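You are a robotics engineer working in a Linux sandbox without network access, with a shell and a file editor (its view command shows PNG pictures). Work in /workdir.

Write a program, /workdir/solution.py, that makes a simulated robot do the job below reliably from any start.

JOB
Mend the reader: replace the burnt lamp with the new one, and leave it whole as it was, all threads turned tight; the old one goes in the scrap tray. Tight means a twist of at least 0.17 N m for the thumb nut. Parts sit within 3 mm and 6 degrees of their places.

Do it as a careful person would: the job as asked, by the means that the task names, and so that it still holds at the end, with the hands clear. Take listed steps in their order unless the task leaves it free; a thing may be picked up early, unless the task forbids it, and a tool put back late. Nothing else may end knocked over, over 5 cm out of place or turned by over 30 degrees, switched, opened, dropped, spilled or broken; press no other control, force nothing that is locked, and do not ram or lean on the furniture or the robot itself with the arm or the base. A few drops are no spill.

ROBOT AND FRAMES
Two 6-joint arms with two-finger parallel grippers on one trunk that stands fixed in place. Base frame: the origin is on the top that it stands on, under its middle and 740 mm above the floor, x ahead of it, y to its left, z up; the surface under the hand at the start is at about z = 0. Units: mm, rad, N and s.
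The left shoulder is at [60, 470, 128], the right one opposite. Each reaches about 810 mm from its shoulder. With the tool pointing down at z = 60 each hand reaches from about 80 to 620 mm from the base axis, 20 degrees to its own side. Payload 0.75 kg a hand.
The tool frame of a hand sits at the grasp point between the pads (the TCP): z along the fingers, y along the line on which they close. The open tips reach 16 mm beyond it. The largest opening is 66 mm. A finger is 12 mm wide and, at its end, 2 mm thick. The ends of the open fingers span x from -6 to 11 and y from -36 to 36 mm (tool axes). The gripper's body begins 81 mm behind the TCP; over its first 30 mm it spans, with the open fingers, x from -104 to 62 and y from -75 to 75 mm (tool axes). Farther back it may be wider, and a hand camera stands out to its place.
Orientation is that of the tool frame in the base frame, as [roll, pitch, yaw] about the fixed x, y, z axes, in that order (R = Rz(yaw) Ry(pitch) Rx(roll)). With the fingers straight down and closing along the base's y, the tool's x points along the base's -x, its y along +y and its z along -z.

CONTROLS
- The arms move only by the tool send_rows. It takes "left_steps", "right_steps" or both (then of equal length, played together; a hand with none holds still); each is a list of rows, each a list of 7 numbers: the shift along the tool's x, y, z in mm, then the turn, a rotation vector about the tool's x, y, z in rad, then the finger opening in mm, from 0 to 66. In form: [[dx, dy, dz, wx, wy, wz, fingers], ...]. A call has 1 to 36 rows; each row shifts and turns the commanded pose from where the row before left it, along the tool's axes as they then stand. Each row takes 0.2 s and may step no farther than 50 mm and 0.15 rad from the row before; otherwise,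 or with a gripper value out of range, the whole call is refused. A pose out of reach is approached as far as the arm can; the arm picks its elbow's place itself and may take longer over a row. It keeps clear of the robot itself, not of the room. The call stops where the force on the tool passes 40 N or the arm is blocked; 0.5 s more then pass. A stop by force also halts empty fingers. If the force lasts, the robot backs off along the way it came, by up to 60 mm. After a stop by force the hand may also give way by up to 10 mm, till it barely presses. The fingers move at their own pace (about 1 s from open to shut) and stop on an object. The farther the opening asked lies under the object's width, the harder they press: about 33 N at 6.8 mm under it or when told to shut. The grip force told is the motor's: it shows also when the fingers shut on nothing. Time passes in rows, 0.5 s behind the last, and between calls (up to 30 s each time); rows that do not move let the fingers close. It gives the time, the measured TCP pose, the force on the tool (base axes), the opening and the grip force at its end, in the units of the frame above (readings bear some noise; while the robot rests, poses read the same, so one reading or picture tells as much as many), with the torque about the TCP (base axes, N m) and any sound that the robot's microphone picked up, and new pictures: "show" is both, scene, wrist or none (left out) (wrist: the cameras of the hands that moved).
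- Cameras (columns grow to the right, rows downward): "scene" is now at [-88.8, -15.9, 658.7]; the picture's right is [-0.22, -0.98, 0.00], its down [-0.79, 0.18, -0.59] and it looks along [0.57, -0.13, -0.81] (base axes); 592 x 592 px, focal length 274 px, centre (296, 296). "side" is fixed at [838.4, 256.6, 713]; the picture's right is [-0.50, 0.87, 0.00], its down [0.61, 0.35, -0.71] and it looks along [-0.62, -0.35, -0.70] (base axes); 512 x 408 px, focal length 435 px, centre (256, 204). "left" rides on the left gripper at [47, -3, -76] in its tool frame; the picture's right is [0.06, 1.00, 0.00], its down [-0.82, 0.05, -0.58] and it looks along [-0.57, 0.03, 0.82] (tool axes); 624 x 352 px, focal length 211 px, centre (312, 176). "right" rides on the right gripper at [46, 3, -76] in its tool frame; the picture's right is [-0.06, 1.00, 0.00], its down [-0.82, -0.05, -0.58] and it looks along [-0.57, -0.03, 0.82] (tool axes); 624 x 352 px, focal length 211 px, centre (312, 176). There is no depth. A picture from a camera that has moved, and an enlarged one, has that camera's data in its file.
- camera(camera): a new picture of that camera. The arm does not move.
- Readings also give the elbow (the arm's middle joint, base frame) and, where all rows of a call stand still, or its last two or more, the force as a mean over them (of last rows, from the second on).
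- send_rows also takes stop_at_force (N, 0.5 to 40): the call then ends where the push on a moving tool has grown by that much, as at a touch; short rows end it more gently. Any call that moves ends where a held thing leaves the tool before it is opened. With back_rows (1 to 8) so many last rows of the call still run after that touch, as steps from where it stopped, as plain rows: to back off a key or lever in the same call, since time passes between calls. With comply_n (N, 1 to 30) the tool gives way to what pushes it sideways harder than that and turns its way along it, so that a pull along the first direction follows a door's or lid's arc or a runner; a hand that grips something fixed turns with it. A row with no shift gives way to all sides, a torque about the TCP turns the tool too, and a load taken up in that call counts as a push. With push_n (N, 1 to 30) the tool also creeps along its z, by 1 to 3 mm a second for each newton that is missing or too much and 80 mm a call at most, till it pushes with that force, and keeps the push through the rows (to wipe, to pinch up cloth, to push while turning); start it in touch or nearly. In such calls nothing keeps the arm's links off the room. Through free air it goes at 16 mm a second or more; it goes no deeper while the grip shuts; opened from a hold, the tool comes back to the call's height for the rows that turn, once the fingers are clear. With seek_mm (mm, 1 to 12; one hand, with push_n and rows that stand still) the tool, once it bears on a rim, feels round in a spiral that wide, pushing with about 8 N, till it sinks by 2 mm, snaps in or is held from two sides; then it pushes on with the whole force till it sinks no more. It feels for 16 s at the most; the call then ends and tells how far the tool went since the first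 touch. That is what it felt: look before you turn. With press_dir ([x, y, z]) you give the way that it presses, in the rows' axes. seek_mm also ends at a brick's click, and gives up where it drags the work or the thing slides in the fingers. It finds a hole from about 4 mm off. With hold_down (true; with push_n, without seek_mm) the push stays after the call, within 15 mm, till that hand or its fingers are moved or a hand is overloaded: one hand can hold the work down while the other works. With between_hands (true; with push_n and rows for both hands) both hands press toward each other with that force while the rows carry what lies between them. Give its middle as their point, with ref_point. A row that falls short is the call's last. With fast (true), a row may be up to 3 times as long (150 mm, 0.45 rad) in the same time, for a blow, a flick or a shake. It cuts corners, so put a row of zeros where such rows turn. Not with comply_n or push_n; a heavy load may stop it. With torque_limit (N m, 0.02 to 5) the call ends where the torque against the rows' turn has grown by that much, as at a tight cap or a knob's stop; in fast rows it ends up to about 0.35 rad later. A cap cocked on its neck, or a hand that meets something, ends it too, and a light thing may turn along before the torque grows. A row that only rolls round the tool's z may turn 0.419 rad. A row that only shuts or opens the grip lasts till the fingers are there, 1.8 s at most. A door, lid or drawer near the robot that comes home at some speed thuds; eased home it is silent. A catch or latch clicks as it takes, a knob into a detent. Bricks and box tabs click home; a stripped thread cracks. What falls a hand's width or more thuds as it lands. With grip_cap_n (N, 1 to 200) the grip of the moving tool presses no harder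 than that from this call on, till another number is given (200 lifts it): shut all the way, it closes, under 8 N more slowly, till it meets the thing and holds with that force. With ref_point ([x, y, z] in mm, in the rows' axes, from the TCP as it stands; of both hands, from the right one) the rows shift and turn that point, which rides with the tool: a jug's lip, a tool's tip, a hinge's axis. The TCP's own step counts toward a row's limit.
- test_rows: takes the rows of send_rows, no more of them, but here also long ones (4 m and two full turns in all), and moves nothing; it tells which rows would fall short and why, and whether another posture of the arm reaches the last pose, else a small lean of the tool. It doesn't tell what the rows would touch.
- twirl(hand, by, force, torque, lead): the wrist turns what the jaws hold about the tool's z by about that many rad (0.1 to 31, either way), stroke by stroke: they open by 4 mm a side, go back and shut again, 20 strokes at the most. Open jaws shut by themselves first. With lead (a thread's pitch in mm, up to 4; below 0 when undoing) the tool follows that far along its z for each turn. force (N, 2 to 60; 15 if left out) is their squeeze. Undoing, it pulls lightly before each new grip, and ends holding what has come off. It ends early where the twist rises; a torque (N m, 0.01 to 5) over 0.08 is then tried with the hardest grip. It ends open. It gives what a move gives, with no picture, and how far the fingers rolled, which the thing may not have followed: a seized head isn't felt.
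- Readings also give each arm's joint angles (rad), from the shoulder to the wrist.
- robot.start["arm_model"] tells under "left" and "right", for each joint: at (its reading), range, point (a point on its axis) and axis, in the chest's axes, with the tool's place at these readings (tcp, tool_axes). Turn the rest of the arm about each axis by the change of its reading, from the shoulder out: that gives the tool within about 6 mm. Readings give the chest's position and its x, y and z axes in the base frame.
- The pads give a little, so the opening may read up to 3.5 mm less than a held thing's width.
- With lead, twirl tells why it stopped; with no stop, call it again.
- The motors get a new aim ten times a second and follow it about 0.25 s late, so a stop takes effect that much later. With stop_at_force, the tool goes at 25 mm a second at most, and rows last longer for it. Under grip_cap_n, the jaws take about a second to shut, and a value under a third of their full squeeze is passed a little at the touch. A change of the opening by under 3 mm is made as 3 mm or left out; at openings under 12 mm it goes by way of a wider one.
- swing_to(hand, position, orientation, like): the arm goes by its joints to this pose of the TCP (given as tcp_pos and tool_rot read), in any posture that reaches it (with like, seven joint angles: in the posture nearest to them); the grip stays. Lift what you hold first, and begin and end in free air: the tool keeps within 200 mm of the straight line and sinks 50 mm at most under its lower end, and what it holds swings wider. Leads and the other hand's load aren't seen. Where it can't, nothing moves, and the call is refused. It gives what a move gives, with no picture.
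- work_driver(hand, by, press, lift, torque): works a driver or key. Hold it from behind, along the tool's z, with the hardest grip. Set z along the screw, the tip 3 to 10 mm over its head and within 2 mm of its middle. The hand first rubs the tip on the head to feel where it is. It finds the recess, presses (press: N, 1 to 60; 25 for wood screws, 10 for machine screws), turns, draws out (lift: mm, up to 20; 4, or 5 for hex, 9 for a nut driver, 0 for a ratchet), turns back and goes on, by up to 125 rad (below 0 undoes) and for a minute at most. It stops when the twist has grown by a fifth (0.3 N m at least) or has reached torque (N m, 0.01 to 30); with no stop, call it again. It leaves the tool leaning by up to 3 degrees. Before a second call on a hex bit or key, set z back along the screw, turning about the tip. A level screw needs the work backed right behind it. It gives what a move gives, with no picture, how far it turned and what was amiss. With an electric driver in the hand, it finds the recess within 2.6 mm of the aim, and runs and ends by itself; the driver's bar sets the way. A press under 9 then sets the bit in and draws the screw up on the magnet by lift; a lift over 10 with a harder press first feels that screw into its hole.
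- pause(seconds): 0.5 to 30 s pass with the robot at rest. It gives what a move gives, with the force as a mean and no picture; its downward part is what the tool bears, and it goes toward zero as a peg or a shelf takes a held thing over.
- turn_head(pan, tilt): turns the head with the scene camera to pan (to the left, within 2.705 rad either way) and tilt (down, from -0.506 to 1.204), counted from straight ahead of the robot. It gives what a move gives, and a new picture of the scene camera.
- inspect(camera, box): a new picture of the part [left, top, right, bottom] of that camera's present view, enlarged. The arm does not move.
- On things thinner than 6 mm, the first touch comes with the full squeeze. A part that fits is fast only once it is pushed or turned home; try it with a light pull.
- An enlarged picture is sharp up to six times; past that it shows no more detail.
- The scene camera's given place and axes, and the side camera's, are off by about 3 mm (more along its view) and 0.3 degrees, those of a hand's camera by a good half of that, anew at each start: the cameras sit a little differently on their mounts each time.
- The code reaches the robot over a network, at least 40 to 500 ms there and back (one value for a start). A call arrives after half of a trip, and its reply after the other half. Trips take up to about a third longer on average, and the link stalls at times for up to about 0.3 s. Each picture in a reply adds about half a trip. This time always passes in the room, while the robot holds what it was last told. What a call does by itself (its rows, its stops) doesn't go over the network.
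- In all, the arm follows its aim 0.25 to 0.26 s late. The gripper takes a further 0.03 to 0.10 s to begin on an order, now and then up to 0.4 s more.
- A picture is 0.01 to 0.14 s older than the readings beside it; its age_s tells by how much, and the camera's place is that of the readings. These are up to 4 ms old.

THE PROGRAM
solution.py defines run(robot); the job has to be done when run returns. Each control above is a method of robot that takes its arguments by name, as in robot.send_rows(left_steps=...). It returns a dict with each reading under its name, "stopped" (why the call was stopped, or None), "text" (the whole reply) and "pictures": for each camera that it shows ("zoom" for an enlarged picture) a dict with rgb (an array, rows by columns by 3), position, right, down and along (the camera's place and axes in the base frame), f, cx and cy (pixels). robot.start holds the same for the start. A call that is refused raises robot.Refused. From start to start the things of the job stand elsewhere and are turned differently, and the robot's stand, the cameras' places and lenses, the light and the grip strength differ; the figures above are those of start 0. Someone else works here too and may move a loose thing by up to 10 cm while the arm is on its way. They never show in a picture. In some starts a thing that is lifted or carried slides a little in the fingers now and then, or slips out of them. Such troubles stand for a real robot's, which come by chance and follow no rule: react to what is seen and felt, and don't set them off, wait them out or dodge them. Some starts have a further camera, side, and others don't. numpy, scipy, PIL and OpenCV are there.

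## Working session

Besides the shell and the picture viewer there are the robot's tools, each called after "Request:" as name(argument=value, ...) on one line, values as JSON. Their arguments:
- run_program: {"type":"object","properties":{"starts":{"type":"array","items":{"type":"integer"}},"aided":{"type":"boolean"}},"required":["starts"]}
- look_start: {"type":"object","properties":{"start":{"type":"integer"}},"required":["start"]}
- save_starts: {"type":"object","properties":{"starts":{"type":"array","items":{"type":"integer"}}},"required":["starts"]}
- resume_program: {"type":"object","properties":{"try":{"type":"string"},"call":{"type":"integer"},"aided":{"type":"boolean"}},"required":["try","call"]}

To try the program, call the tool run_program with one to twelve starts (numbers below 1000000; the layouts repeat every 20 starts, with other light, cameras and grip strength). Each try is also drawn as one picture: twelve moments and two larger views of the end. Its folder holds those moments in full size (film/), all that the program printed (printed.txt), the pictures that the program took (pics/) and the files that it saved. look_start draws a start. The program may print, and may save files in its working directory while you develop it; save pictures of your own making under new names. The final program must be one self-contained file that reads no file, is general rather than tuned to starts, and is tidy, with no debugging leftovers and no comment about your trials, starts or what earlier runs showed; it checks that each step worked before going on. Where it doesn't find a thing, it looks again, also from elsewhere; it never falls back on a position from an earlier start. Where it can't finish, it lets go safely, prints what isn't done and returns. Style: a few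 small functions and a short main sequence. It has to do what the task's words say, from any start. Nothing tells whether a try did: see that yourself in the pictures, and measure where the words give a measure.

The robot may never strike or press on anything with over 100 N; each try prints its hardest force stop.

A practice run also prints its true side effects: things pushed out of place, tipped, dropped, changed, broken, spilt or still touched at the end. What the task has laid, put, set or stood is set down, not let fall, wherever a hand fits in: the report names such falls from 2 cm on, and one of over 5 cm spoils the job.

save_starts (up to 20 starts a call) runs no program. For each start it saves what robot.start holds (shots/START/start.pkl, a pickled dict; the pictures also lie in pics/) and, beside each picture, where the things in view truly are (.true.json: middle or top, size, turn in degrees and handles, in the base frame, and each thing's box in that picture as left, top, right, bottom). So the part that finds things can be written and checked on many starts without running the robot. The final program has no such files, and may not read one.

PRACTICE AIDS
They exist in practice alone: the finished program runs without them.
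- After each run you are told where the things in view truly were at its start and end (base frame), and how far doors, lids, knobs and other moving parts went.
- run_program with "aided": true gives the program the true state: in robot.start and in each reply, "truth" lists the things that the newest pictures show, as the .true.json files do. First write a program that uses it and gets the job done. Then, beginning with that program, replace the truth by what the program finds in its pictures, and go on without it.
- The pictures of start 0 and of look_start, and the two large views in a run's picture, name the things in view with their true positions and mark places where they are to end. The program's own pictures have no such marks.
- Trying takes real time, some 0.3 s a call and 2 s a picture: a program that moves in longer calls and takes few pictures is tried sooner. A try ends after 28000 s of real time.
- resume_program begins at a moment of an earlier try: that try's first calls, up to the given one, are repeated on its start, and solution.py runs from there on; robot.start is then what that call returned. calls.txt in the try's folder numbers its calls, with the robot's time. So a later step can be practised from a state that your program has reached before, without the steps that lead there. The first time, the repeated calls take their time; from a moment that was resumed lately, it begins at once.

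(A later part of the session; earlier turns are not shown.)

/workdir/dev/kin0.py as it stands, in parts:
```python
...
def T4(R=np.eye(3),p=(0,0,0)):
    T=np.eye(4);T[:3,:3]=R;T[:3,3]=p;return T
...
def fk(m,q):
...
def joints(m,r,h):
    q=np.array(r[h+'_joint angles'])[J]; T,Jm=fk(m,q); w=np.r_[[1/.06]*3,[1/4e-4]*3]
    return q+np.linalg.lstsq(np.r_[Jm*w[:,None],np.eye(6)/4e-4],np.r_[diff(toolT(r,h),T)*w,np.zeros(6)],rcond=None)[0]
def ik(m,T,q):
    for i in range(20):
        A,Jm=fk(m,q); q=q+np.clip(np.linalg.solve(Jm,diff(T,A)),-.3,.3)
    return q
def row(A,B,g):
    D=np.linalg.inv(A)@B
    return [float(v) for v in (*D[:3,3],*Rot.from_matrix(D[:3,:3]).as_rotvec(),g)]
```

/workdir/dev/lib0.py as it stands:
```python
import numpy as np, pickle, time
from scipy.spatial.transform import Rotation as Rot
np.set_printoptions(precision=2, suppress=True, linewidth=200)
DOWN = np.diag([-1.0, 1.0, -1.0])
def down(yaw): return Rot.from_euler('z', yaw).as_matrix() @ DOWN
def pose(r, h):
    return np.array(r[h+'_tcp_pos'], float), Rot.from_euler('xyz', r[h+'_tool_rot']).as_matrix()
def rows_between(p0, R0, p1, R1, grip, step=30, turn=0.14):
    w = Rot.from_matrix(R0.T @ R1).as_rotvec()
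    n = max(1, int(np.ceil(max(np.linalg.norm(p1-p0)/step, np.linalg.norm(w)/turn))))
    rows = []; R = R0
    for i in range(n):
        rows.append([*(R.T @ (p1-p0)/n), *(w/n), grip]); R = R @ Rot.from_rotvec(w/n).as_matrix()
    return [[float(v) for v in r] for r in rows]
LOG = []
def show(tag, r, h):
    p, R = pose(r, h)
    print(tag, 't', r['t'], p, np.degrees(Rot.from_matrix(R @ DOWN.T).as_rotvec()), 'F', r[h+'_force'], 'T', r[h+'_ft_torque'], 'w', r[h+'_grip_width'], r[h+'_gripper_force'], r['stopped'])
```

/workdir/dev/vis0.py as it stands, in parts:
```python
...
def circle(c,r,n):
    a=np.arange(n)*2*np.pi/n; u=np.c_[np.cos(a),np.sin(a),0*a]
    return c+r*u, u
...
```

Request:
run_program(starts=[0,1,5], aided=true)

```text
start 0: the program ran to its end; ended at 124 s after 73 calls; force stops 0; side effects: none; picture: runs/005_start0/film.png
truly, at the start (base frame, mm): new lamp middle [137.0, -154.0, 6.0], turned 14.0 degrees; reader cover middle [330.0, 100.0, 81.0], turned -90.0 degrees; thumb nut middle [283.0, 147.0, 95.0], turned -90.0 degrees; thumb nut middle [377.0, 147.0, 95.0], turned -90.0 degrees; thumb nut middle [283.0, 53.0, 95.0], turned -90.0 degrees; thumb nut middle [377.0, 53.0, 95.0], turned -90.0 degrees; scrap top [420.0, -160.0, 4.0], turned -90.0 degrees; scrap tray middle [420.0, -160.0, 15.0], turned -90.0 degrees; leaflet middle [599.0, 60.0, 133.0], turned -92.0 degrees
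truly, at the end (base frame, mm): new lamp middle [137.0, -154.0, 6.0], turned 14.0 degrees; reader cover middle [330.0, 100.0, 81.0], turned -90.0 degrees; thumb nut middle [283.0, 147.0, 95.0], turned -90.0 degrees; thumb nut middle [377.0, 147.0, 95.0], turned -90.0 degrees; thumb nut middle [283.0, 53.0, 95.0], turned -90.0 degrees; thumb nut middle [377.0, 53.0, 95.0], turned -90.0 degrees; scrap top [420.0, -160.0, 4.0], turned -90.0 degrees; leaflet middle [599.0, 60.0, 133.0], turned -92.0 degrees; scrap tray middle [420.0, -160.0, 15.0], turned -90.0 degrees
t: 106.1
left_tcp_pos: [277.0, 129.0, 155.8]
left_tool_rot: [3.131, -0.007, -3.138]
left_force: [0.2, -3.1, 2.2]
left_ft_torque: [-0.03, 0.11, 0.06]
left_grip_width: 66.0
left_gripper_force: 0.0
left_joint angles: [1.004, 0.18, 0.0, 1.583, 0.002, 1.391, 1.007]
left_elbow: [120.0, 374.8, 413.0]
right
{'stopped': None, 'text': 'left hand would fall short: row 1 (row 1: the arm is stretched; short by 225.0 mm and 0.0 rad; no clear posture reaches the last pose from here)', 'left hand would fall short': 'row 1 (row 1: the arm is stretched; short by 225.0 mm and 0.0 rad; no clear posture reaches the last pose from here)', 'truth': [{'name': 'new lamp', 'centre': [137.0, -154.0, 6.0], 'size': [56.0, 56.0, 12.0], 'yaw': 14.0, 'tilt': 0, 'foot_top_z': [0.0, 12.0]}, {'name': 'reader cover', 'centre': [330.0, 100.0, 81.0], 'size': [120.0, 120.0, 46.0], 'yaw': -90.0, 'tilt': 0, 'foot_top_z': [58.0, 104.0]}, {'name': 'thumb nut', 'centre': [283.0, 147.0, 95.0], 'size': [25.0, 25.0, 15.0], 'yaw': -90.0, 'tilt': 0, 'foot_top_z': [88.0, 103.0]}, {'name': 'thumb nut', 'centre': [377.0, 147.0, 95.0], 'size': [25.0, 25.0, 15.0], 'yaw': -90.0, 'tilt': 0, 'foot_top_z': [88.0, 103.0]}, {'name': 'thumb nut', 'centre': [283.0, 53.0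, 95.0], 'size': [25.0, 25.0, 15.0], 'yaw': -90.0, 'tilt': 0, 'foot_top_z': [88.0, 103.0]}, {'name': 'thumb nut', 'centre': [377.0, 53.0, 95.0], 'size': [25.0, 25.0, 15.0], 'yaw': -90.0, 'tilt': 0, 'foot_top_z': [88.0, 103.0]}, {'name': 'scrap', 'top': [420.0, -160.0, 4.0], 'size': [134.0, 104.0], 'yaw': -90.0}, {'name': 'leaflet', 'centre': [599.0, 60.0, 133.0], 'size': [420.0, 193.0, 265.0], 'yaw': -92.0, 'tilt': 0, 'foot_top_z': [0.0, 265.0]}, {'name': 'scrap tray', 'centre': [420.0, -160.0, 15.0], 'size': [140.0, 110.0, 30.0], 'yaw': -90.0, 'tilt': 0, 'foot_top_z': [0.0, 30.0]}], 'pictures': {}}

start 1: the program ran to its end; ended at 121 s after 73 calls; force stops 0; side effects: none; picture: runs/005_start1/film.png
truly, at the start (base frame, mm): new lamp middle [115.0, -112.0, 6.0], turned -85.0 degrees; reader cover middle [280.0, 100.0, 81.0], turned -90.0 degrees; thumb nut middle [233.0, 147.0, 95.0], turned -90.0 degrees; thumb nut middle [327.0, 147.0, 95.0], turned -90.0 degrees; thumb nut middle [233.0, 53.0, 95.0], turned -90.0 degrees; thumb nut middle [327.0, 53.0, 95.0], turned -90.0 degrees; scrap top [370.0, -160.0, 4.0], turned -90.0 degrees; scrap tray middle [370.0, -160.0, 15.0], turned -90.0 degrees; leaflet middle [532.0, 145.0, 133.0], turned -92.0 degrees
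truly, at the end (base frame, mm): new lamp middle [115.0, -112.0, 6.0], turned -85.0 degrees; reader cover middle [280.0, 100.0, 81.0], turned -90.0 degrees; thumb nut middle [233.0, 147.0, 95.0], turned -90.0 degrees; thumb nut middle [327.0, 147.0, 95.0], turned -90.0 degrees; thumb nut middle [233.0, 53.0, 95.0], turned -90.0 degrees; thumb nut middle [327.0, 53.0, 95.0], turned -90.0 degrees; scrap top [370.0, -160.0, 4.0], turned -90.0 degrees; leaflet middle [532.0, 145.0, 133.0], turned -92.0 degrees; scrap tray middle [370.0, -160.0, 15.0], turned -90.0 degrees
t: 104.1
left_tcp_pos: [277.8, 129.5, 156.5]
left_tool_rot: [3.133, -0.009, -3.138]
left_force: [1.6, -2.2, 3.0]
left_ft_torque: [0.05, 0.1, 0.09]
left_grip_width: 66.0
left_gripper_force: 0.1
left_joint angles: [1.0, 0.18, 0.0, 1.58, 0.002, 1.395, 1.004]
left_elbow: [120.9, 376.0, 413.1]
right_tcp_
{'stopped': None, 'text': 'left hand would fall short: row 1 (row 1: the arm is stretched; short by 225.0 mm and 0.0 rad; no clear posture reaches the last pose from here)', 'left hand would fall short': 'row 1 (row 1: the arm is stretched; short by 225.0 mm and 0.0 rad; no clear posture reaches the last pose from here)', 'truth': [{'name': 'new lamp', 'centre': [115.0, -112.0, 6.0], 'size': [56.0, 56.0, 12.0], 'yaw': -85.0, 'tilt': 0, 'foot_top_z': [0.0, 12.0]}, {'name': 'reader cover', 'centre': [280.0, 100.0, 81.0], 'size': [120.0, 120.0, 46.0], 'yaw': -90.0, 'tilt': 0, 'foot_top_z': [58.0, 104.0]}, {'name': 'thumb nut', 'centre': [233.0, 147.0, 95.0], 'size': [25.0, 25.0, 15.0], 'yaw': -90.0, 'tilt': 0, 'foot_top_z': [88.0, 103.0]}, {'name': 'thumb nut', 'centre': [327.0, 147.0, 95.0], 'size': [25.0, 25.0, 15.0], 'yaw': -90.0, 'tilt': 0, 'foot_top_z': [88.0, 103.0]}, {'name': 'thumb nut', 'centre': [233.0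, 53.0, 95.0], 'size': [25.0, 25.0, 15.0], 'yaw': -90.0, 'tilt': 0, 'foot_top_z': [88.0, 103.0]}, {'name': 'thumb nut', 'centre': [327.0, 53.0, 95.0], 'size': [25.0, 25.0, 15.0], 'yaw': -90.0, 'tilt': 0, 'foot_top_z': [88.0, 103.0]}, {'name': 'scrap', 'top': [370.0, -160.0, 4.0], 'size': [134.0, 104.0], 'yaw': -90.0}, {'name': 'leaflet', 'centre': [532.0, 145.0, 133.0], 'size': [420.0, 193.0, 265.0], 'yaw': -92.0, 'tilt': 0, 'foot_top_z': [0.0, 265.0]}, {'name': 'scrap tray', 'centre': [370.0, -160.0, 15.0], 'size': [140.0, 110.0, 30.0], 'yaw': -90.0, 'tilt': 0, 'foot_top_z': [0.0, 30.0]}], 'pictures': {}}

start 5: the program ran to its end; ended at 135 s after 73 calls; force stops 0; side effects: none; picture: runs/005_start5/film.png
truly, at the start (base frame, mm): new lamp middle [152.0, -84.0, 6.0], turned 115.0 degrees; reader cover middle [280.0, 50.0, 81.0], turned -90.0 degrees; thumb nut middle [233.0, 97.0, 95.0], turned -90.0 degrees; thumb nut middle [327.0, 97.0, 95.0], turned -90.0 degrees; thumb nut middle [233.0, 3.0, 95.0], turned -90.0 degrees; thumb nut middle [327.0, 3.0, 95.0], turned -90.0 degrees; scrap top [352.0, -135.0, 4.0], turned 33.0 degrees; scrap tray middle [352.0, -135.0, 15.0], turned 33.0 degrees; leaflet middle [559.0, 50.0, 133.0], turned -90.0 degrees
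truly, at the end (base frame, mm): new lamp middle [152.0, -84.0, 6.0], turned 115.0 degrees; reader cover middle [280.0, 50.0, 81.0], turned -90.0 degrees; thumb nut middle [233.0, 97.0, 95.0], turned -90.0 degrees; thumb nut middle [327.0, 97.0, 95.0], turned -90.0 degrees; thumb nut middle [233.0, 3.0, 95.0], turned -90.0 degrees; thumb nut middle [327.0, 3.0, 95.0], turned -90.0 degrees; scrap top [352.0, -135.0, 4.0], turned 33.0 degrees; leaflet middle [559.0, 50.0, 133.0], turned -90.0 degrees; scrap tray middle [352.0, -135.0, 15.0], turned 33.0 degrees
t: 115.8
left_tcp_pos: [278.2, 128.8, 155.8]
left_tool_rot: [3.134, -0.007, 3.14]
left_force: [1.2, -2.1, 2.4]
left_ft_torque: [0.01, 0.06, 0.11]
left_grip_width: 66.1
left_gripper_force: 0.0
left_joint angles: [1.0, 0.18, 0.0, 1.581, 0.003, 1.389, 0.997]
left_elbow: [120.9, 374.8, 411.9]
right_tcp_
{'stopped': None, 'text': 'left hand would fall short: row 1 (row 1: the arm is stretched; short by 225.0 mm and 0.0 rad; no clear posture reaches the last pose from here)', 'left hand would fall short': 'row 1 (row 1: the arm is stretched; short by 225.0 mm and 0.0 rad; no clear posture reaches the last pose from here)', 'truth': [{'name': 'new lamp', 'centre': [152.0, -84.0, 6.0], 'size': [56.0, 56.0, 12.0], 'yaw': 115.0, 'tilt': 0, 'foot_top_z': [0.0, 12.0]}, {'name': 'reader cover', 'centre': [280.0, 50.0, 81.0], 'size': [120.0, 120.0, 46.0], 'yaw': -90.0, 'tilt': 0, 'foot_top_z': [58.0, 104.0]}, {'name': 'thumb nut', 'centre': [233.0, 97.0, 95.0], 'size': [25.0, 25.0, 15.0], 'yaw': -90.0, 'tilt': 0, 'foot_top_z': [88.0, 103.0]}, {'name': 'thumb nut', 'centre': [327.0, 97.0, 95.0], 'size': [25.0, 25.0, 15.0], 'yaw': -90.0, 'tilt': 0, 'foot_top_z': [88.0, 103.0]}, {'name': 'thumb nut', 'centre': [233.0, 3.0, 95.0],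 'size': [25.0, 25.0, 15.0], 'yaw': -90.0, 'tilt': 0, 'foot_top_z': [88.0, 103.0]}, {'name': 'thumb nut', 'centre': [327.0, 3.0, 95.0], 'size': [25.0, 25.0, 15.0], 'yaw': -90.0, 'tilt': 0, 'foot_top_z': [88.0, 103.0]}, {'name': 'scrap', 'top': [352.0, -135.0, 4.0], 'size': [134.0, 104.0], 'yaw': 33.0}, {'name': 'leaflet', 'centre': [559.0, 50.0, 133.0], 'size': [420.0, 193.0, 265.0], 'yaw': -90.0, 'tilt': 0, 'foot_top_z': [0.0, 265.0]}, {'name': 'scrap tray', 'centre': [352.0, -135.0, 15.0], 'size': [140.0, 110.0, 30.0], 'yaw': 33.0, 'tilt': 0, 'foot_top_z': [0.0, 30.0]}], 'pictures': {}}
```

```bash
cd /workdir; python3 - <<'EOF'
import pickle,numpy as np
np.set_printoptions(precision=1, suppress=True, linewidth=200, sign=' ', floatmode='fixed')
L=[pickle.load(open(f'runs/005_start{s}/data.pkl','rb')) for s in (0,1,5)]
for a,b,c in zip(*L):
    print(a[0],int(round(a[1][0]*1000)),*[' '.join(f'{v:5.1f}' for v in (x[1]-x[2])*1000)+' |' for x in (a,b,c)])
EOF
```

```text
big 30   5.9  12.3 -12.9   9.6   3.7   7.7 |   2.0   8.9 -12.5   3.2   2.7   3.7 |   0.3  10.0 -12.4   6.5   3.9   0.6 |
big 0  -4.9 -11.6   3.2   3.4  -0.1  -6.8 |  -4.4 -11.1   4.8  -0.8  -7.1  -8.2 |  -4.4 -12.2   4.7  -1.1   0.1  -5.2 |
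big -30  -3.6 -16.6  12.2   0.3  -6.9  -0.2 |  -1.7  -4.8  -2.8  -1.4  -1.6  -0.2 |  -2.1  -8.2  -0.3  -4.7   4.2  -3.5 |
big 0   8.7   5.5  -7.2   5.5   3.1   9.4 |   4.8   6.3  -8.6   5.7  -0.0   2.8 |   1.8   9.3 -11.1   5.5   2.6   4.4 |
big 30   5.9   6.1  -5.5   6.2   2.0   9.5 |  10.5  11.7  -9.5   4.8  -1.7  13.2 |   1.6  11.8 -15.2   8.2   5.6   1.1 |
big 0  -4.7 -15.4   5.2  -0.7   1.4  -5.3 |   0.9 -12.1   5.5   2.1  -4.8  -1.4 |  -4.5 -14.5  10.0   0.8  -5.5  -6.9 |
big -30  -6.3 -15.3   7.1   0.8  -2.0  -8.7 |   2.1  -9.9   8.7  -3.3  -5.7   2.5 |  -2.5  -9.8   6.6  -3.4  -0.8  -3.7 |
big 0   0.8   1.5   0.3   8.5  -4.7   4.7 |   7.7  10.2 -11.2   3.7   1.7   6.9 |   0.3   9.0 -10.6   9.4   3.5   4.3 |
stair 3   0.9   3.7  -1.7  10.9  -2.6   3.3 |   8.6   9.7 -11.3   4.3   1.6   8.0 |   3.2   5.4  -6.8   4.5  -1.3  -0.1 |
stair 6   0.9   3.4  -2.4  10.9  -0.6   5.1 |   8.0   6.5  -7.9   3.8   1.1   8.1 |   2.1   7.6  -8.4   7.2   1.3  -1.1 |
stair 9   1.2   4.3  -3.8   8.0  -0.6  -2.4 |   8.4   6.0  -8.5   3.5   2.2   9.1 |  -1.4   9.9  -9.9  10.4   3.8  -4.9 |
stair 12   3.1   5.2  -4.8   6.3   0.6   0.5 |   6.4   8.7 -11.1   2.6   4.2   8.0 |   1.7   8.7 -10.0   3.9   0.5  -1.0 |
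stair 15   4.2   4.7  -4.9   5.8   1.0   1.9 |   5.3   7.0  -8.6   2.6   2.7   7.2 |   2.1   9.2  -8.5   6.7   1.2   1.7 |
stair 18   5.8   5.0  -4.7   5.3   0.8   2.5 |   3.8   9.7  -9.0   5.2   4.7   6.5 |   3.6   6.1  -5.2   2.9  -2.3   2.5 |
stair 21   4.8   7.4  -6.9   7.9   4.2   2.0 |   2.1  11.3 -10.4   4.9   6.4   4.3 |   3.8   8.6  -7.3   6.0   0.7   4.6 |
stair 24   4.4  10.1  -8.8   8.4   4.5   1.5 |   0.4   7.3  -5.2   4.9  -0.2   1.7 |   0.9  10.4  -8.8   8.7   3.2   1.7 |
stair 27   6.3   8.3  -6.1   6.3   1.5   3.3 |   3.5   9.9  -7.4   4.8   1.2   5.0 |   3.5   8.6  -9.6   4.1   2.6   4.1 |
stair 30   5.3   7.4  -5.6   6.4   1.7   2.6 |   5.4  11.5  -9.3   4.8   2.1   7.2 |   3.1   9.6 -11.1   7.0   5.6   5.0 |
stair 27   2.1   3.2  -1.2   3.4  -1.6  -0.5 |   1.9   8.6  -6.0   2.4  -0.4   3.9 |   0.1   6.6  -7.5   4.0   2.6   1.9 |
stair 24  -1.2   0.6   1.8   0.6  -1.6  -3.2 |  -1.5   5.5  -3.1  -0.3  -0.4   0.7 |  -2.7   3.6  -4.0   0.6  -0.1  -0.9 |
stair 21  -3.6  -2.4   4.6  -2.4  -3.5  -4.8 |  -4.4   2.3  -0.1  -3.2  -3.2  -2.3 |  -5.4  -0.0  -0.3   2.7  -2.2  -4.2 |
stair 18  -6.4  -5.7   8.1   5.1  -3.8  -7.7 |  -6.7  -0.7   1.1  -0.9   1.7  -5.3 |  -7.0  -2.4   2.2  -0.5   0.8  -5.5 |
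stair 15  -8.8  -8.0   9.9   2.2  -4.1 -10.4 |  -3.8  -4.1   4.5  -3.0  -1.9  -3.0 |  -8.3  -4.6   4.3   1.6  -2.5  -8.1 |
stair 12  -4.9 -10.8  12.3  -0.7  -7.0  -7.4 |  -1.9  -6.5   6.7  -6.0  -5.3  -1.0 |  -5.5  -8.2   7.4  -1.4  -5.2  -6.7 |
stair 9  -7.5 -13.3   9.0   0.9  -1.1  -9.6 |  -3.6  -9.2   6.8  -3.0  -0.8  -2.8 |  -4.7 -10.2   6.5  -0.5  -0.8  -6.6 |
stair 6  -7.3 -16.1  10.7  -2.2  -4.2 -11.0 |  -5.0 -11.1   6.1  -0.2   0.8  -5.0 |  -5.0 -10.6   4.2  -3.1  -0.3  -7.3 |
stair 3  -8.1 -17.8  13.4   0.3  -6.6  -3.8 |  -5.8 -14.2   9.5  -3.3  -2.2  -6.5 |  -6.6 -10.0   2.1   0.2   5.3  -8.1 |
stair 0  -7.4 -18.7  15.6   1.3  -8.8  -2.3 |  -7.2 -15.1   8.3   0.6  -3.8  -8.8 |  -6.5 -11.9   3.5  -2.6   3.0  -9.1 |
stair -3  -5.9 -13.7   6.6   2.8  -0.7  -0.5 |  -5.1 -10.6   3.2  -2.8  -0.4  -6.2 |  -2.9 -13.4   6.4  -6.1  -0.1  -5.8 |
stair -6  -7.3 -16.6   9.5  -0.3  -4.8  -3.7 |  -5.4 -12.9   5.6  -0.1  -3.9  -6.8 |  -5.9 -12.7   6.0   2.9  -2.2  -8.9 |
stair -9  -3.8 -15.6   8.5   2.1  -2.6   0.1 |  -3.7 -12.1   4.6  -3.0  -1.6  -6.5 |  -6.0 -14.8   8.1   0.5  -4.1  -9.0 |
stair -12  -6.6 -18.2  10.8  -0.8  -5.5  -2.8 |  -1.5 -14.1   6.8  -1.4  -4.7  -3.9 |  -8.1 -11.7   5.0   3.9  -1.2 -11.6 |
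stair -15  -8.8 -13.9   8.1   6.6  -3.1  -5.4 |  -4.4 -16.7   9.8  -4.3  -8.0  -6.8 |  -5.1 -14.4   7.7   0.5  -4.4 -11.1 |
stair -18 -11.6 -15.1  10.5   4.2  -5.9  -8.4 |  -4.5 -14.0   6.6  -1.1   1.9  -8.5 |  -6.0 -10.8   4.6   1.7  -0.4  -7.4 |
stair -21  -5.1 -11.3   5.5   0.6  -0.2  -3.1 |  -2.5 -13.6   8.7  -5.0  -1.6  -6.9 |  -5.3 -13.1   7.0  -0.7  -3.9  -6.1 |
stair -24  -8.0 -13.6   8.4   0.9  -1.3  -5.9 |  -5.2 -10.3   6.6  -0.7  -3.9  -1.9 |  -7.3  -9.8   4.0   1.4   0.5  -9.1 |
stair -27  -6.9 -13.8  10.1   1.5  -4.5  -5.7 |  -4.5 -12.9  10.3  -2.9  -6.8  -3.5 |  -5.4 -12.0   6.3  -1.9  -2.6  -8.1 |
stair -30  -6.9 -16.8  12.1   0.5  -5.6  -5.3 |  -3.9 -15.2  12.4  -1.4  -9.5  -3.7 |  -7.3  -9.6   1.6  -0.2   4.1 -11.1 |
stair -27  -3.6 -12.9   7.0   4.1  -1.2  -2.3 |  -0.5 -11.8   9.3   1.2  -6.0  -0.5 |  -4.4  -5.3  -3.0   3.5   8.1  -8.2 |
stair -24  -0.9  -9.2   4.0   7.5  -1.8   0.5 |   0.8  -7.9   5.6   5.0  -1.8   0.6 |  -1.1  -2.5  -4.9   4.8   0.7  -4.9 |
stair -21   1.7  -6.2   1.1   5.6   3.5   3.8 |   2.3  -5.2   2.6  -0.8   1.8   2.2 |   1.7   0.1  -7.2   0.7   3.2  -1.2 |
stair -18   4.8  -3.2  -1.6   3.9  -2.5   6.9 |  -0.2  -1.9  -0.5   3.0   4.6  -0.1 |   4.3   3.0  -9.4   4.2   5.6   1.5 |
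stair -15   5.6   0.4  -4.2   7.0   1.0   8.8 |   2.6   1.4  -3.3   2.0   2.1   3.2 |   3.5   6.6 -10.0   5.1   1.7   1.4 |
stair -12   5.0   2.8  -1.9   5.6  -5.5   6.9 |   4.9   3.7  -4.2   0.4   0.4   6.3 |   1.8   8.1 -10.5   8.5   4.3  -0.5 |
stair -9   3.9   5.7  -3.9   9.0  -2.9   5.3 |   3.1   5.5  -6.1   3.3   3.6   4.9 |   4.2   5.4  -6.8   3.7  -1.5   2.4 |
stair -6   4.0   3.7  -3.4   8.2  -0.9   5.3 |   4.3   6.3  -4.3   2.9   1.4   6.3 |   3.6   8.3  -8.3   5.4   1.4   3.2 |
stair -3   4.0   6.1  -5.4   7.6  -0.4   6.1 |   5.1   5.5  -4.2   2.2   0.8   8.1 |   2.3   9.6  -9.3   8.8   3.9   1.6 |
stair 0   4.6   9.2  -8.6   7.0   1.9   7.2 |   6.6   6.6  -6.6   2.6   2.1   9.5 |   5.6   5.8  -6.5   4.2   0.2   4.4 |
fine 30   3.6   7.4  -5.2   8.0   0.1   2.6 |   1.8   3.6  -4.3   7.8  -0.9   0.2 |   0.6   8.4 -10.3   8.2   3.7  -2.4 |
fine 20  -6.6  -2.2   4.7   3.8  -2.8  -7.4 |  -5.6  -6.5   5.9  -0.4   0.4  -7.2 |  -6.4  -1.1  -0.4  -0.7   3.1  -9.5 |
fine 5  -5.2 -13.4   8.0  -0.7  -2.5  -8.1 |  -7.9 -14.5   9.2  -3.2  -3.6 -11.3 |  -6.0 -11.9   5.0  -1.1   3.6  -3.5 |
fine 6  -4.2 -11.6   6.2   1.1  -0.5  -7.2 |  -6.5 -13.2   8.0  -2.5  -2.1 -10.1 |  -4.9  -9.3   0.5   0.0   6.6  -2.4 |
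fine 7  -3.2 -10.1   4.9   2.1   0.2  -6.2 |  -5.4 -12.0   6.8  -1.5  -1.2  -9.0 |  -3.8  -7.9  -1.3   1.0   7.7  -1.4 |
fine 8  -2.0  -8.4   2.9   3.2   1.5  -5.1 |  -4.2  -9.9   4.9  -0.4  -0.0  -8.0 |  -3.1  -5.8  -2.8   1.7  -0.3  -0.5 |
fine 9  -1.0  -7.1   1.7   4.2   2.6  -4.1 |  -3.1  -8.6   3.8   0.7   0.8  -6.9 |  -2.2  -4.4  -3.8   2.7   0.4   0.5 |
fine 10  -0.8  -5.7   0.6   5.5  -0.1  -3.5 |  -2.3  -6.9   2.1   1.6   1.3  -6.0 |  -1.3  -3.3  -4.0   3.6   0.9   1.5 |
fine 11   0.2  -4.5  -0.3   6.5   0.8  -2.5 |  -1.5  -5.4   0.7   3.0   0.7  -5.2 |  -0.1  -2.6  -4.5   4.4   0.3   2.6 |
fine 12   1.0  -3.4  -1.1   7.4   1.7  -1.6 |  -0.8  -4.4   0.6   4.0   0.8  -4.8 |   0.6  -1.1  -5.3   5.6   2.1   3.4 |
swing 0  -6.9  -7.9  -5.7  -0.4   1.1 -10.9 |  -4.5  -8.5  -4.8  -1.7   0.1  -8.2 |  -4.0  -8.3  -5.6  -2.2   3.4  -1.8 |
swing 30   2.3  -2.7 -21.6   8.0   3.9   2.9 |   1.7  -8.3 -13.3   6.5   0.0   2.6 |   2.0  -8.1 -15.0   5.4  -0.6   5.9 |
swing 0  -9.2 -24.3  -3.9   2.1  -3.9 -14.7 |  -3.2 -23.8  -7.6  -1.2  -1.0  -8.5 |  -0.2 -26.6  -3.5  -4.0  -1.5  -1.1 |
swing -30  -2.8 -22.9  -6.9  -6.1   1.4  -1.9 |  -2.4 -24.7  -2.0  -4.7  -3.5  -1.4 |  -3.9 -24.3  -6.4  -0.9   5.2  -3.1 |
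swing 0   6.6  -4.6 -17.3   1.1   1.9   4.7 |   1.2  -4.4 -16.2   2.4  -1.3  -0.2 |   4.8 -10.3 -13.2   2.5  -2.1   4.7 |
swing 0   6.3  -5.2 -16.0   1.0   1.5   4.6 |   1.1  -4.6 -15.4   2.4  -1.3  -0.3 |   4.7 -10.5 -12.4   2.5  -2.0   4.6 |
swing 30   4.7  -1.6 -22.0   2.8   6.7   9.0 |   4.2  -3.3 -25.1   1.1  11.0   7.4 |   2.1  -8.4 -11.1   6.9  -3.0   5.8 |
swing 0  -5.4 -26.8  -4.1  -2.6   2.1  -6.4 |  -4.2 -29.1  -0.5  -1.3  -2.3  -7.0 |  -1.1 -28.9   3.1  -6.4  -3.6  -1.9 |
swing -30  -6.2 -27.1  -3.3  -1.8  -2.2  -4.6 |  -2.4 -26.6  -3.9  -4.7   0.5   0.5 |  -7.1 -30.0   1.5   0.7  -2.3  -6.8 |
swing 0   5.2  -4.1 -20.6  -1.3   4.8   5.8 |   0.1  -9.9 -14.9   3.1   3.2   0.2 |   2.3  -8.5 -15.7   3.1   3.1   3.9 |
```

```bash
cd /workdir/dev; cat > e4.py <<'EOF'
def run(robot):
    h='left'; m=robot.start['arm_model'][h]
    r = robot.send_rows(right_steps=[[10,-30,-5,0,0,0,66]]*7)
    P=T4(DOWN,[280,130,160])
    r=robot.send_rows(left_steps=rows_between(*pose(robot.start,h),P[:3,3],DOWN,66))
    q0=ik(m,P,joints(m,r,h)); qc=[q0]; log=[]
    def to(q,tag,n=2,k=1):
        rows=[row(fk(m,qc[0]+(q-qc[0])*i/k)[0],fk(m,qc[0]+(q-qc[0])*(i+1)/k)[0],66) for i in range(k)]
        r=robot.send_rows(left_steps=rows+[[0,0,0,0,0,0,66]]*n); qc[0]=q
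        log.append((tag,q-q0,joints(m,r,h)-q0,r['left_mean force'],r['left_ft_torque']))
    d=np.array([1,0,0,0,0,0.])
    for a in (-.03,0): to(q0+a*d,'big')
    for a in range(1,41): to(q0+a*d*0.0005,'fine')
    for a in range(6): to(qc[0],'still')
    d=np.array([0,1,0,0,0,0.])
    for a in (-.04,0): to(q0+a*d,'big')
    for a in range(1,41): to(q0+a*d*0.0005,'fine')
    for i in range(4):
        for a in (-.04,0): to(q0+a*np.array([1,1,-1,1,1,1.]),'slow',4,8)
    pickle.dump(log,open('data.pkl','wb'))
EOF
cat lib0.py kin0.py e4.py > ../solution.py
```

```text
(no output)
```

Request:
run_program(starts=[0,5])

```text
start 0: the program ran to its end; ended at 148 s after 100 calls; force stops 0; side effects: none; picture: runs/006_start0/film.png
truly, at the start (base frame, mm): new lamp middle [137.0, -154.0, 6.0], turned 14.0 degrees; reader cover middle [330.0, 100.0, 81.0], turned -90.0 degrees; thumb nut middle [283.0, 147.0, 95.0], turned -90.0 degrees; thumb nut middle [377.0, 147.0, 95.0], turned -90.0 degrees; thumb nut middle [283.0, 53.0, 95.0], turned -90.0 degrees; thumb nut middle [377.0, 53.0, 95.0], turned -90.0 degrees; scrap top [420.0, -160.0, 4.0], turned -90.0 degrees; scrap tray middle [420.0, -160.0, 15.0], turned -90.0 degrees; leaflet middle [599.0, 60.0, 133.0], turned -92.0 degrees
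truly, at the end (base frame, mm): new lamp middle [137.0, -154.0, 6.0], turned 14.0 degrees; reader cover middle [330.0, 100.0, 81.0], turned -90.0 degrees; thumb nut middle [283.0, 147.0, 95.0], turned -90.0 degrees; thumb nut middle [377.0, 147.0, 95.0], turned -90.0 degrees; thumb nut middle [283.0, 53.0, 95.0], turned -90.0 degrees; thumb nut middle [377.0, 53.0, 95.0], turned -90.0 degrees; scrap top [420.0, -160.0, 4.0], turned -90.0 degrees; leaflet middle [599.0, 60.0, 133.0], turned -92.0 degrees; scrap tray middle [420.0, -160.0, 15.0], turned -90.0 degrees

start 5: the program ran to its end; ended at 165 s after 100 calls; force stops 0; side effects: none; picture: runs/006_start5/film.png
truly, at the start (base frame, mm): new lamp middle [152.0, -84.0, 6.0], turned 115.0 degrees; reader cover middle [280.0, 50.0, 81.0], turned -90.0 degrees; thumb nut middle [233.0, 97.0, 95.0], turned -90.0 degrees; thumb nut middle [327.0, 97.0, 95.0], turned -90.0 degrees; thumb nut middle [233.0, 3.0, 95.0], turned -90.0 degrees; thumb nut middle [327.0, 3.0, 95.0], turned -90.0 degrees; scrap top [352.0, -135.0, 4.0], turned 33.0 degrees; scrap tray middle [352.0, -135.0, 15.0], turned 33.0 degrees; leaflet middle [559.0, 50.0, 133.0], turned -90.0 degrees
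truly, at the end (base frame, mm): new lamp middle [152.0, -84.0, 6.0], turned 115.0 degrees; reader cover middle [280.0, 50.0, 81.0], turned -90.0 degrees; thumb nut middle [233.0, 97.0, 95.0], turned -90.0 degrees; thumb nut middle [327.0, 97.0, 95.0], turned -90.0 degrees; thumb nut middle [233.0, 3.0, 95.0], turned -90.0 degrees; thumb nut middle [327.0, 3.0, 95.0], turned -90.0 degrees; scrap top [352.0, -135.0, 4.0], turned 33.0 degrees; leaflet middle [559.0, 50.0, 133.0], turned -90.0 degrees; scrap tray middle [352.0, -135.0, 15.0], turned 33.0 degrees
```

```bash
cd /workdir; cat > dev/plot.py <<'EOF'
import numpy as np, cv2
def plot(panels,out,w=600,h=300,cols=2):
    ims=[]
    col=[(0,0,255),(0,160,0),(255,0,0),(0,160,200),(200,0,200),(160,160,0),(0,0,0)]
    for title,Y in panels:
        Y=np.array(Y,float); Y=Y.reshape(len(Y),-1); im=np.full((h,w,3),255,np.uint8); lo,hi=np.nanmin(Y),np.nanmax(Y)+1e-9
        f=lambda y:int(h-15-(y-lo)/(hi-lo)*(h-35))
        st=10**np.floor(np.log10((hi-lo)/2))
        st*= 1 if (hi-lo)/st<10 else 2
        for g in np.arange(np.ceil(lo/st),hi/st)*st: cv2.line(im,(30,f(g)),(w,f(g)),(220,220,220)); cv2.putText(im,f'{g:g}',(0,f(g)+4),0,.35,(0,0,0))
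        for k in range(Y.shape[1]):
            p=np.array([(35+int(i*(w-40)/max(1,len(Y)-1)),f(y)) for i,y in enumerate(Y[:,k])])
            cv2.polylines(im,[p],False,col[k%7],1,cv2.LINE_AA)
            for a in p: cv2.circle(im,tuple(int(v) for v in a),1,col[k%7],-1)
        cv2.putText(im,title,(40,12),0,.45,(0,0,0)); ims.append(im)
    while len(ims)%cols: ims.append(ims[0]*0)
    cv2.imwrite(out,np.vstack([np.hstack(ims[i:i+cols]) for i in range(0,len(ims),cols)]))
EOF
cd dev; python3 - <<'EOF'
import pickle,numpy as np
from plot import plot
P=[]
for s in (0,5):
    L=pickle.load(open(f'../runs/006_start{s}/data.pkl','rb'))
    P+=[('q',[np.r_[l[2],l[1][0]]*1000 for l in L[1:48]]),('q',[np.r_[l[2],l[1][1]]*1000 for l in L[49:90]]),('F',[l[3] for l in L[1:90]])]
    print(np.round([(l[1]-l[2])*1000 for l in L[90:]],1))
plot(P,'/tmp/a.png',500,330,3)
EOF
```

```text
[[ -3.9  -8.    0.3  -8.9  -1.3  -5. ]
 [  1.8  13.  -13.5   4.3   1.5   6. ]
 [ -5.6  -9.6  -0.5  -6.5  -3.   -6.1]
 [  6.5  12.  -12.2   2.4   1.6   9.5]
 [ -6.7  -8.4  -1.5  -4.5   2.   -6.9]
 [  4.3  12.3 -13.1   0.6   2.3   9.7]
 [ -7.7  -9.8  -1.   -3.2  -1.6  -8. ]
 [  5.1  12.7 -12.3   3.9   0.1   7.2]]
[[ -5.5  -6.8  -2.3  -4.9  -0.2  -6.7]
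 [  3.6  17.4 -19.7   4.4   5.    7.9]
 [ -3.4  -2.2  -7.   -7.3   5.3  -5.9]
 [  1.8  16.8 -19.2   4.8   5.5   5. ]
 [ -4.3  -4.2  -3.4  -6.6   2.7  -7.4]
 [  4.6  14.9 -19.3   1.    9.5   9.7]
 [ -4.6  -6.8  -1.5  -7.9   1.9  -3.9]
 [  4.   14.7 -16.3  -0.6   5.1   5.6]]
```

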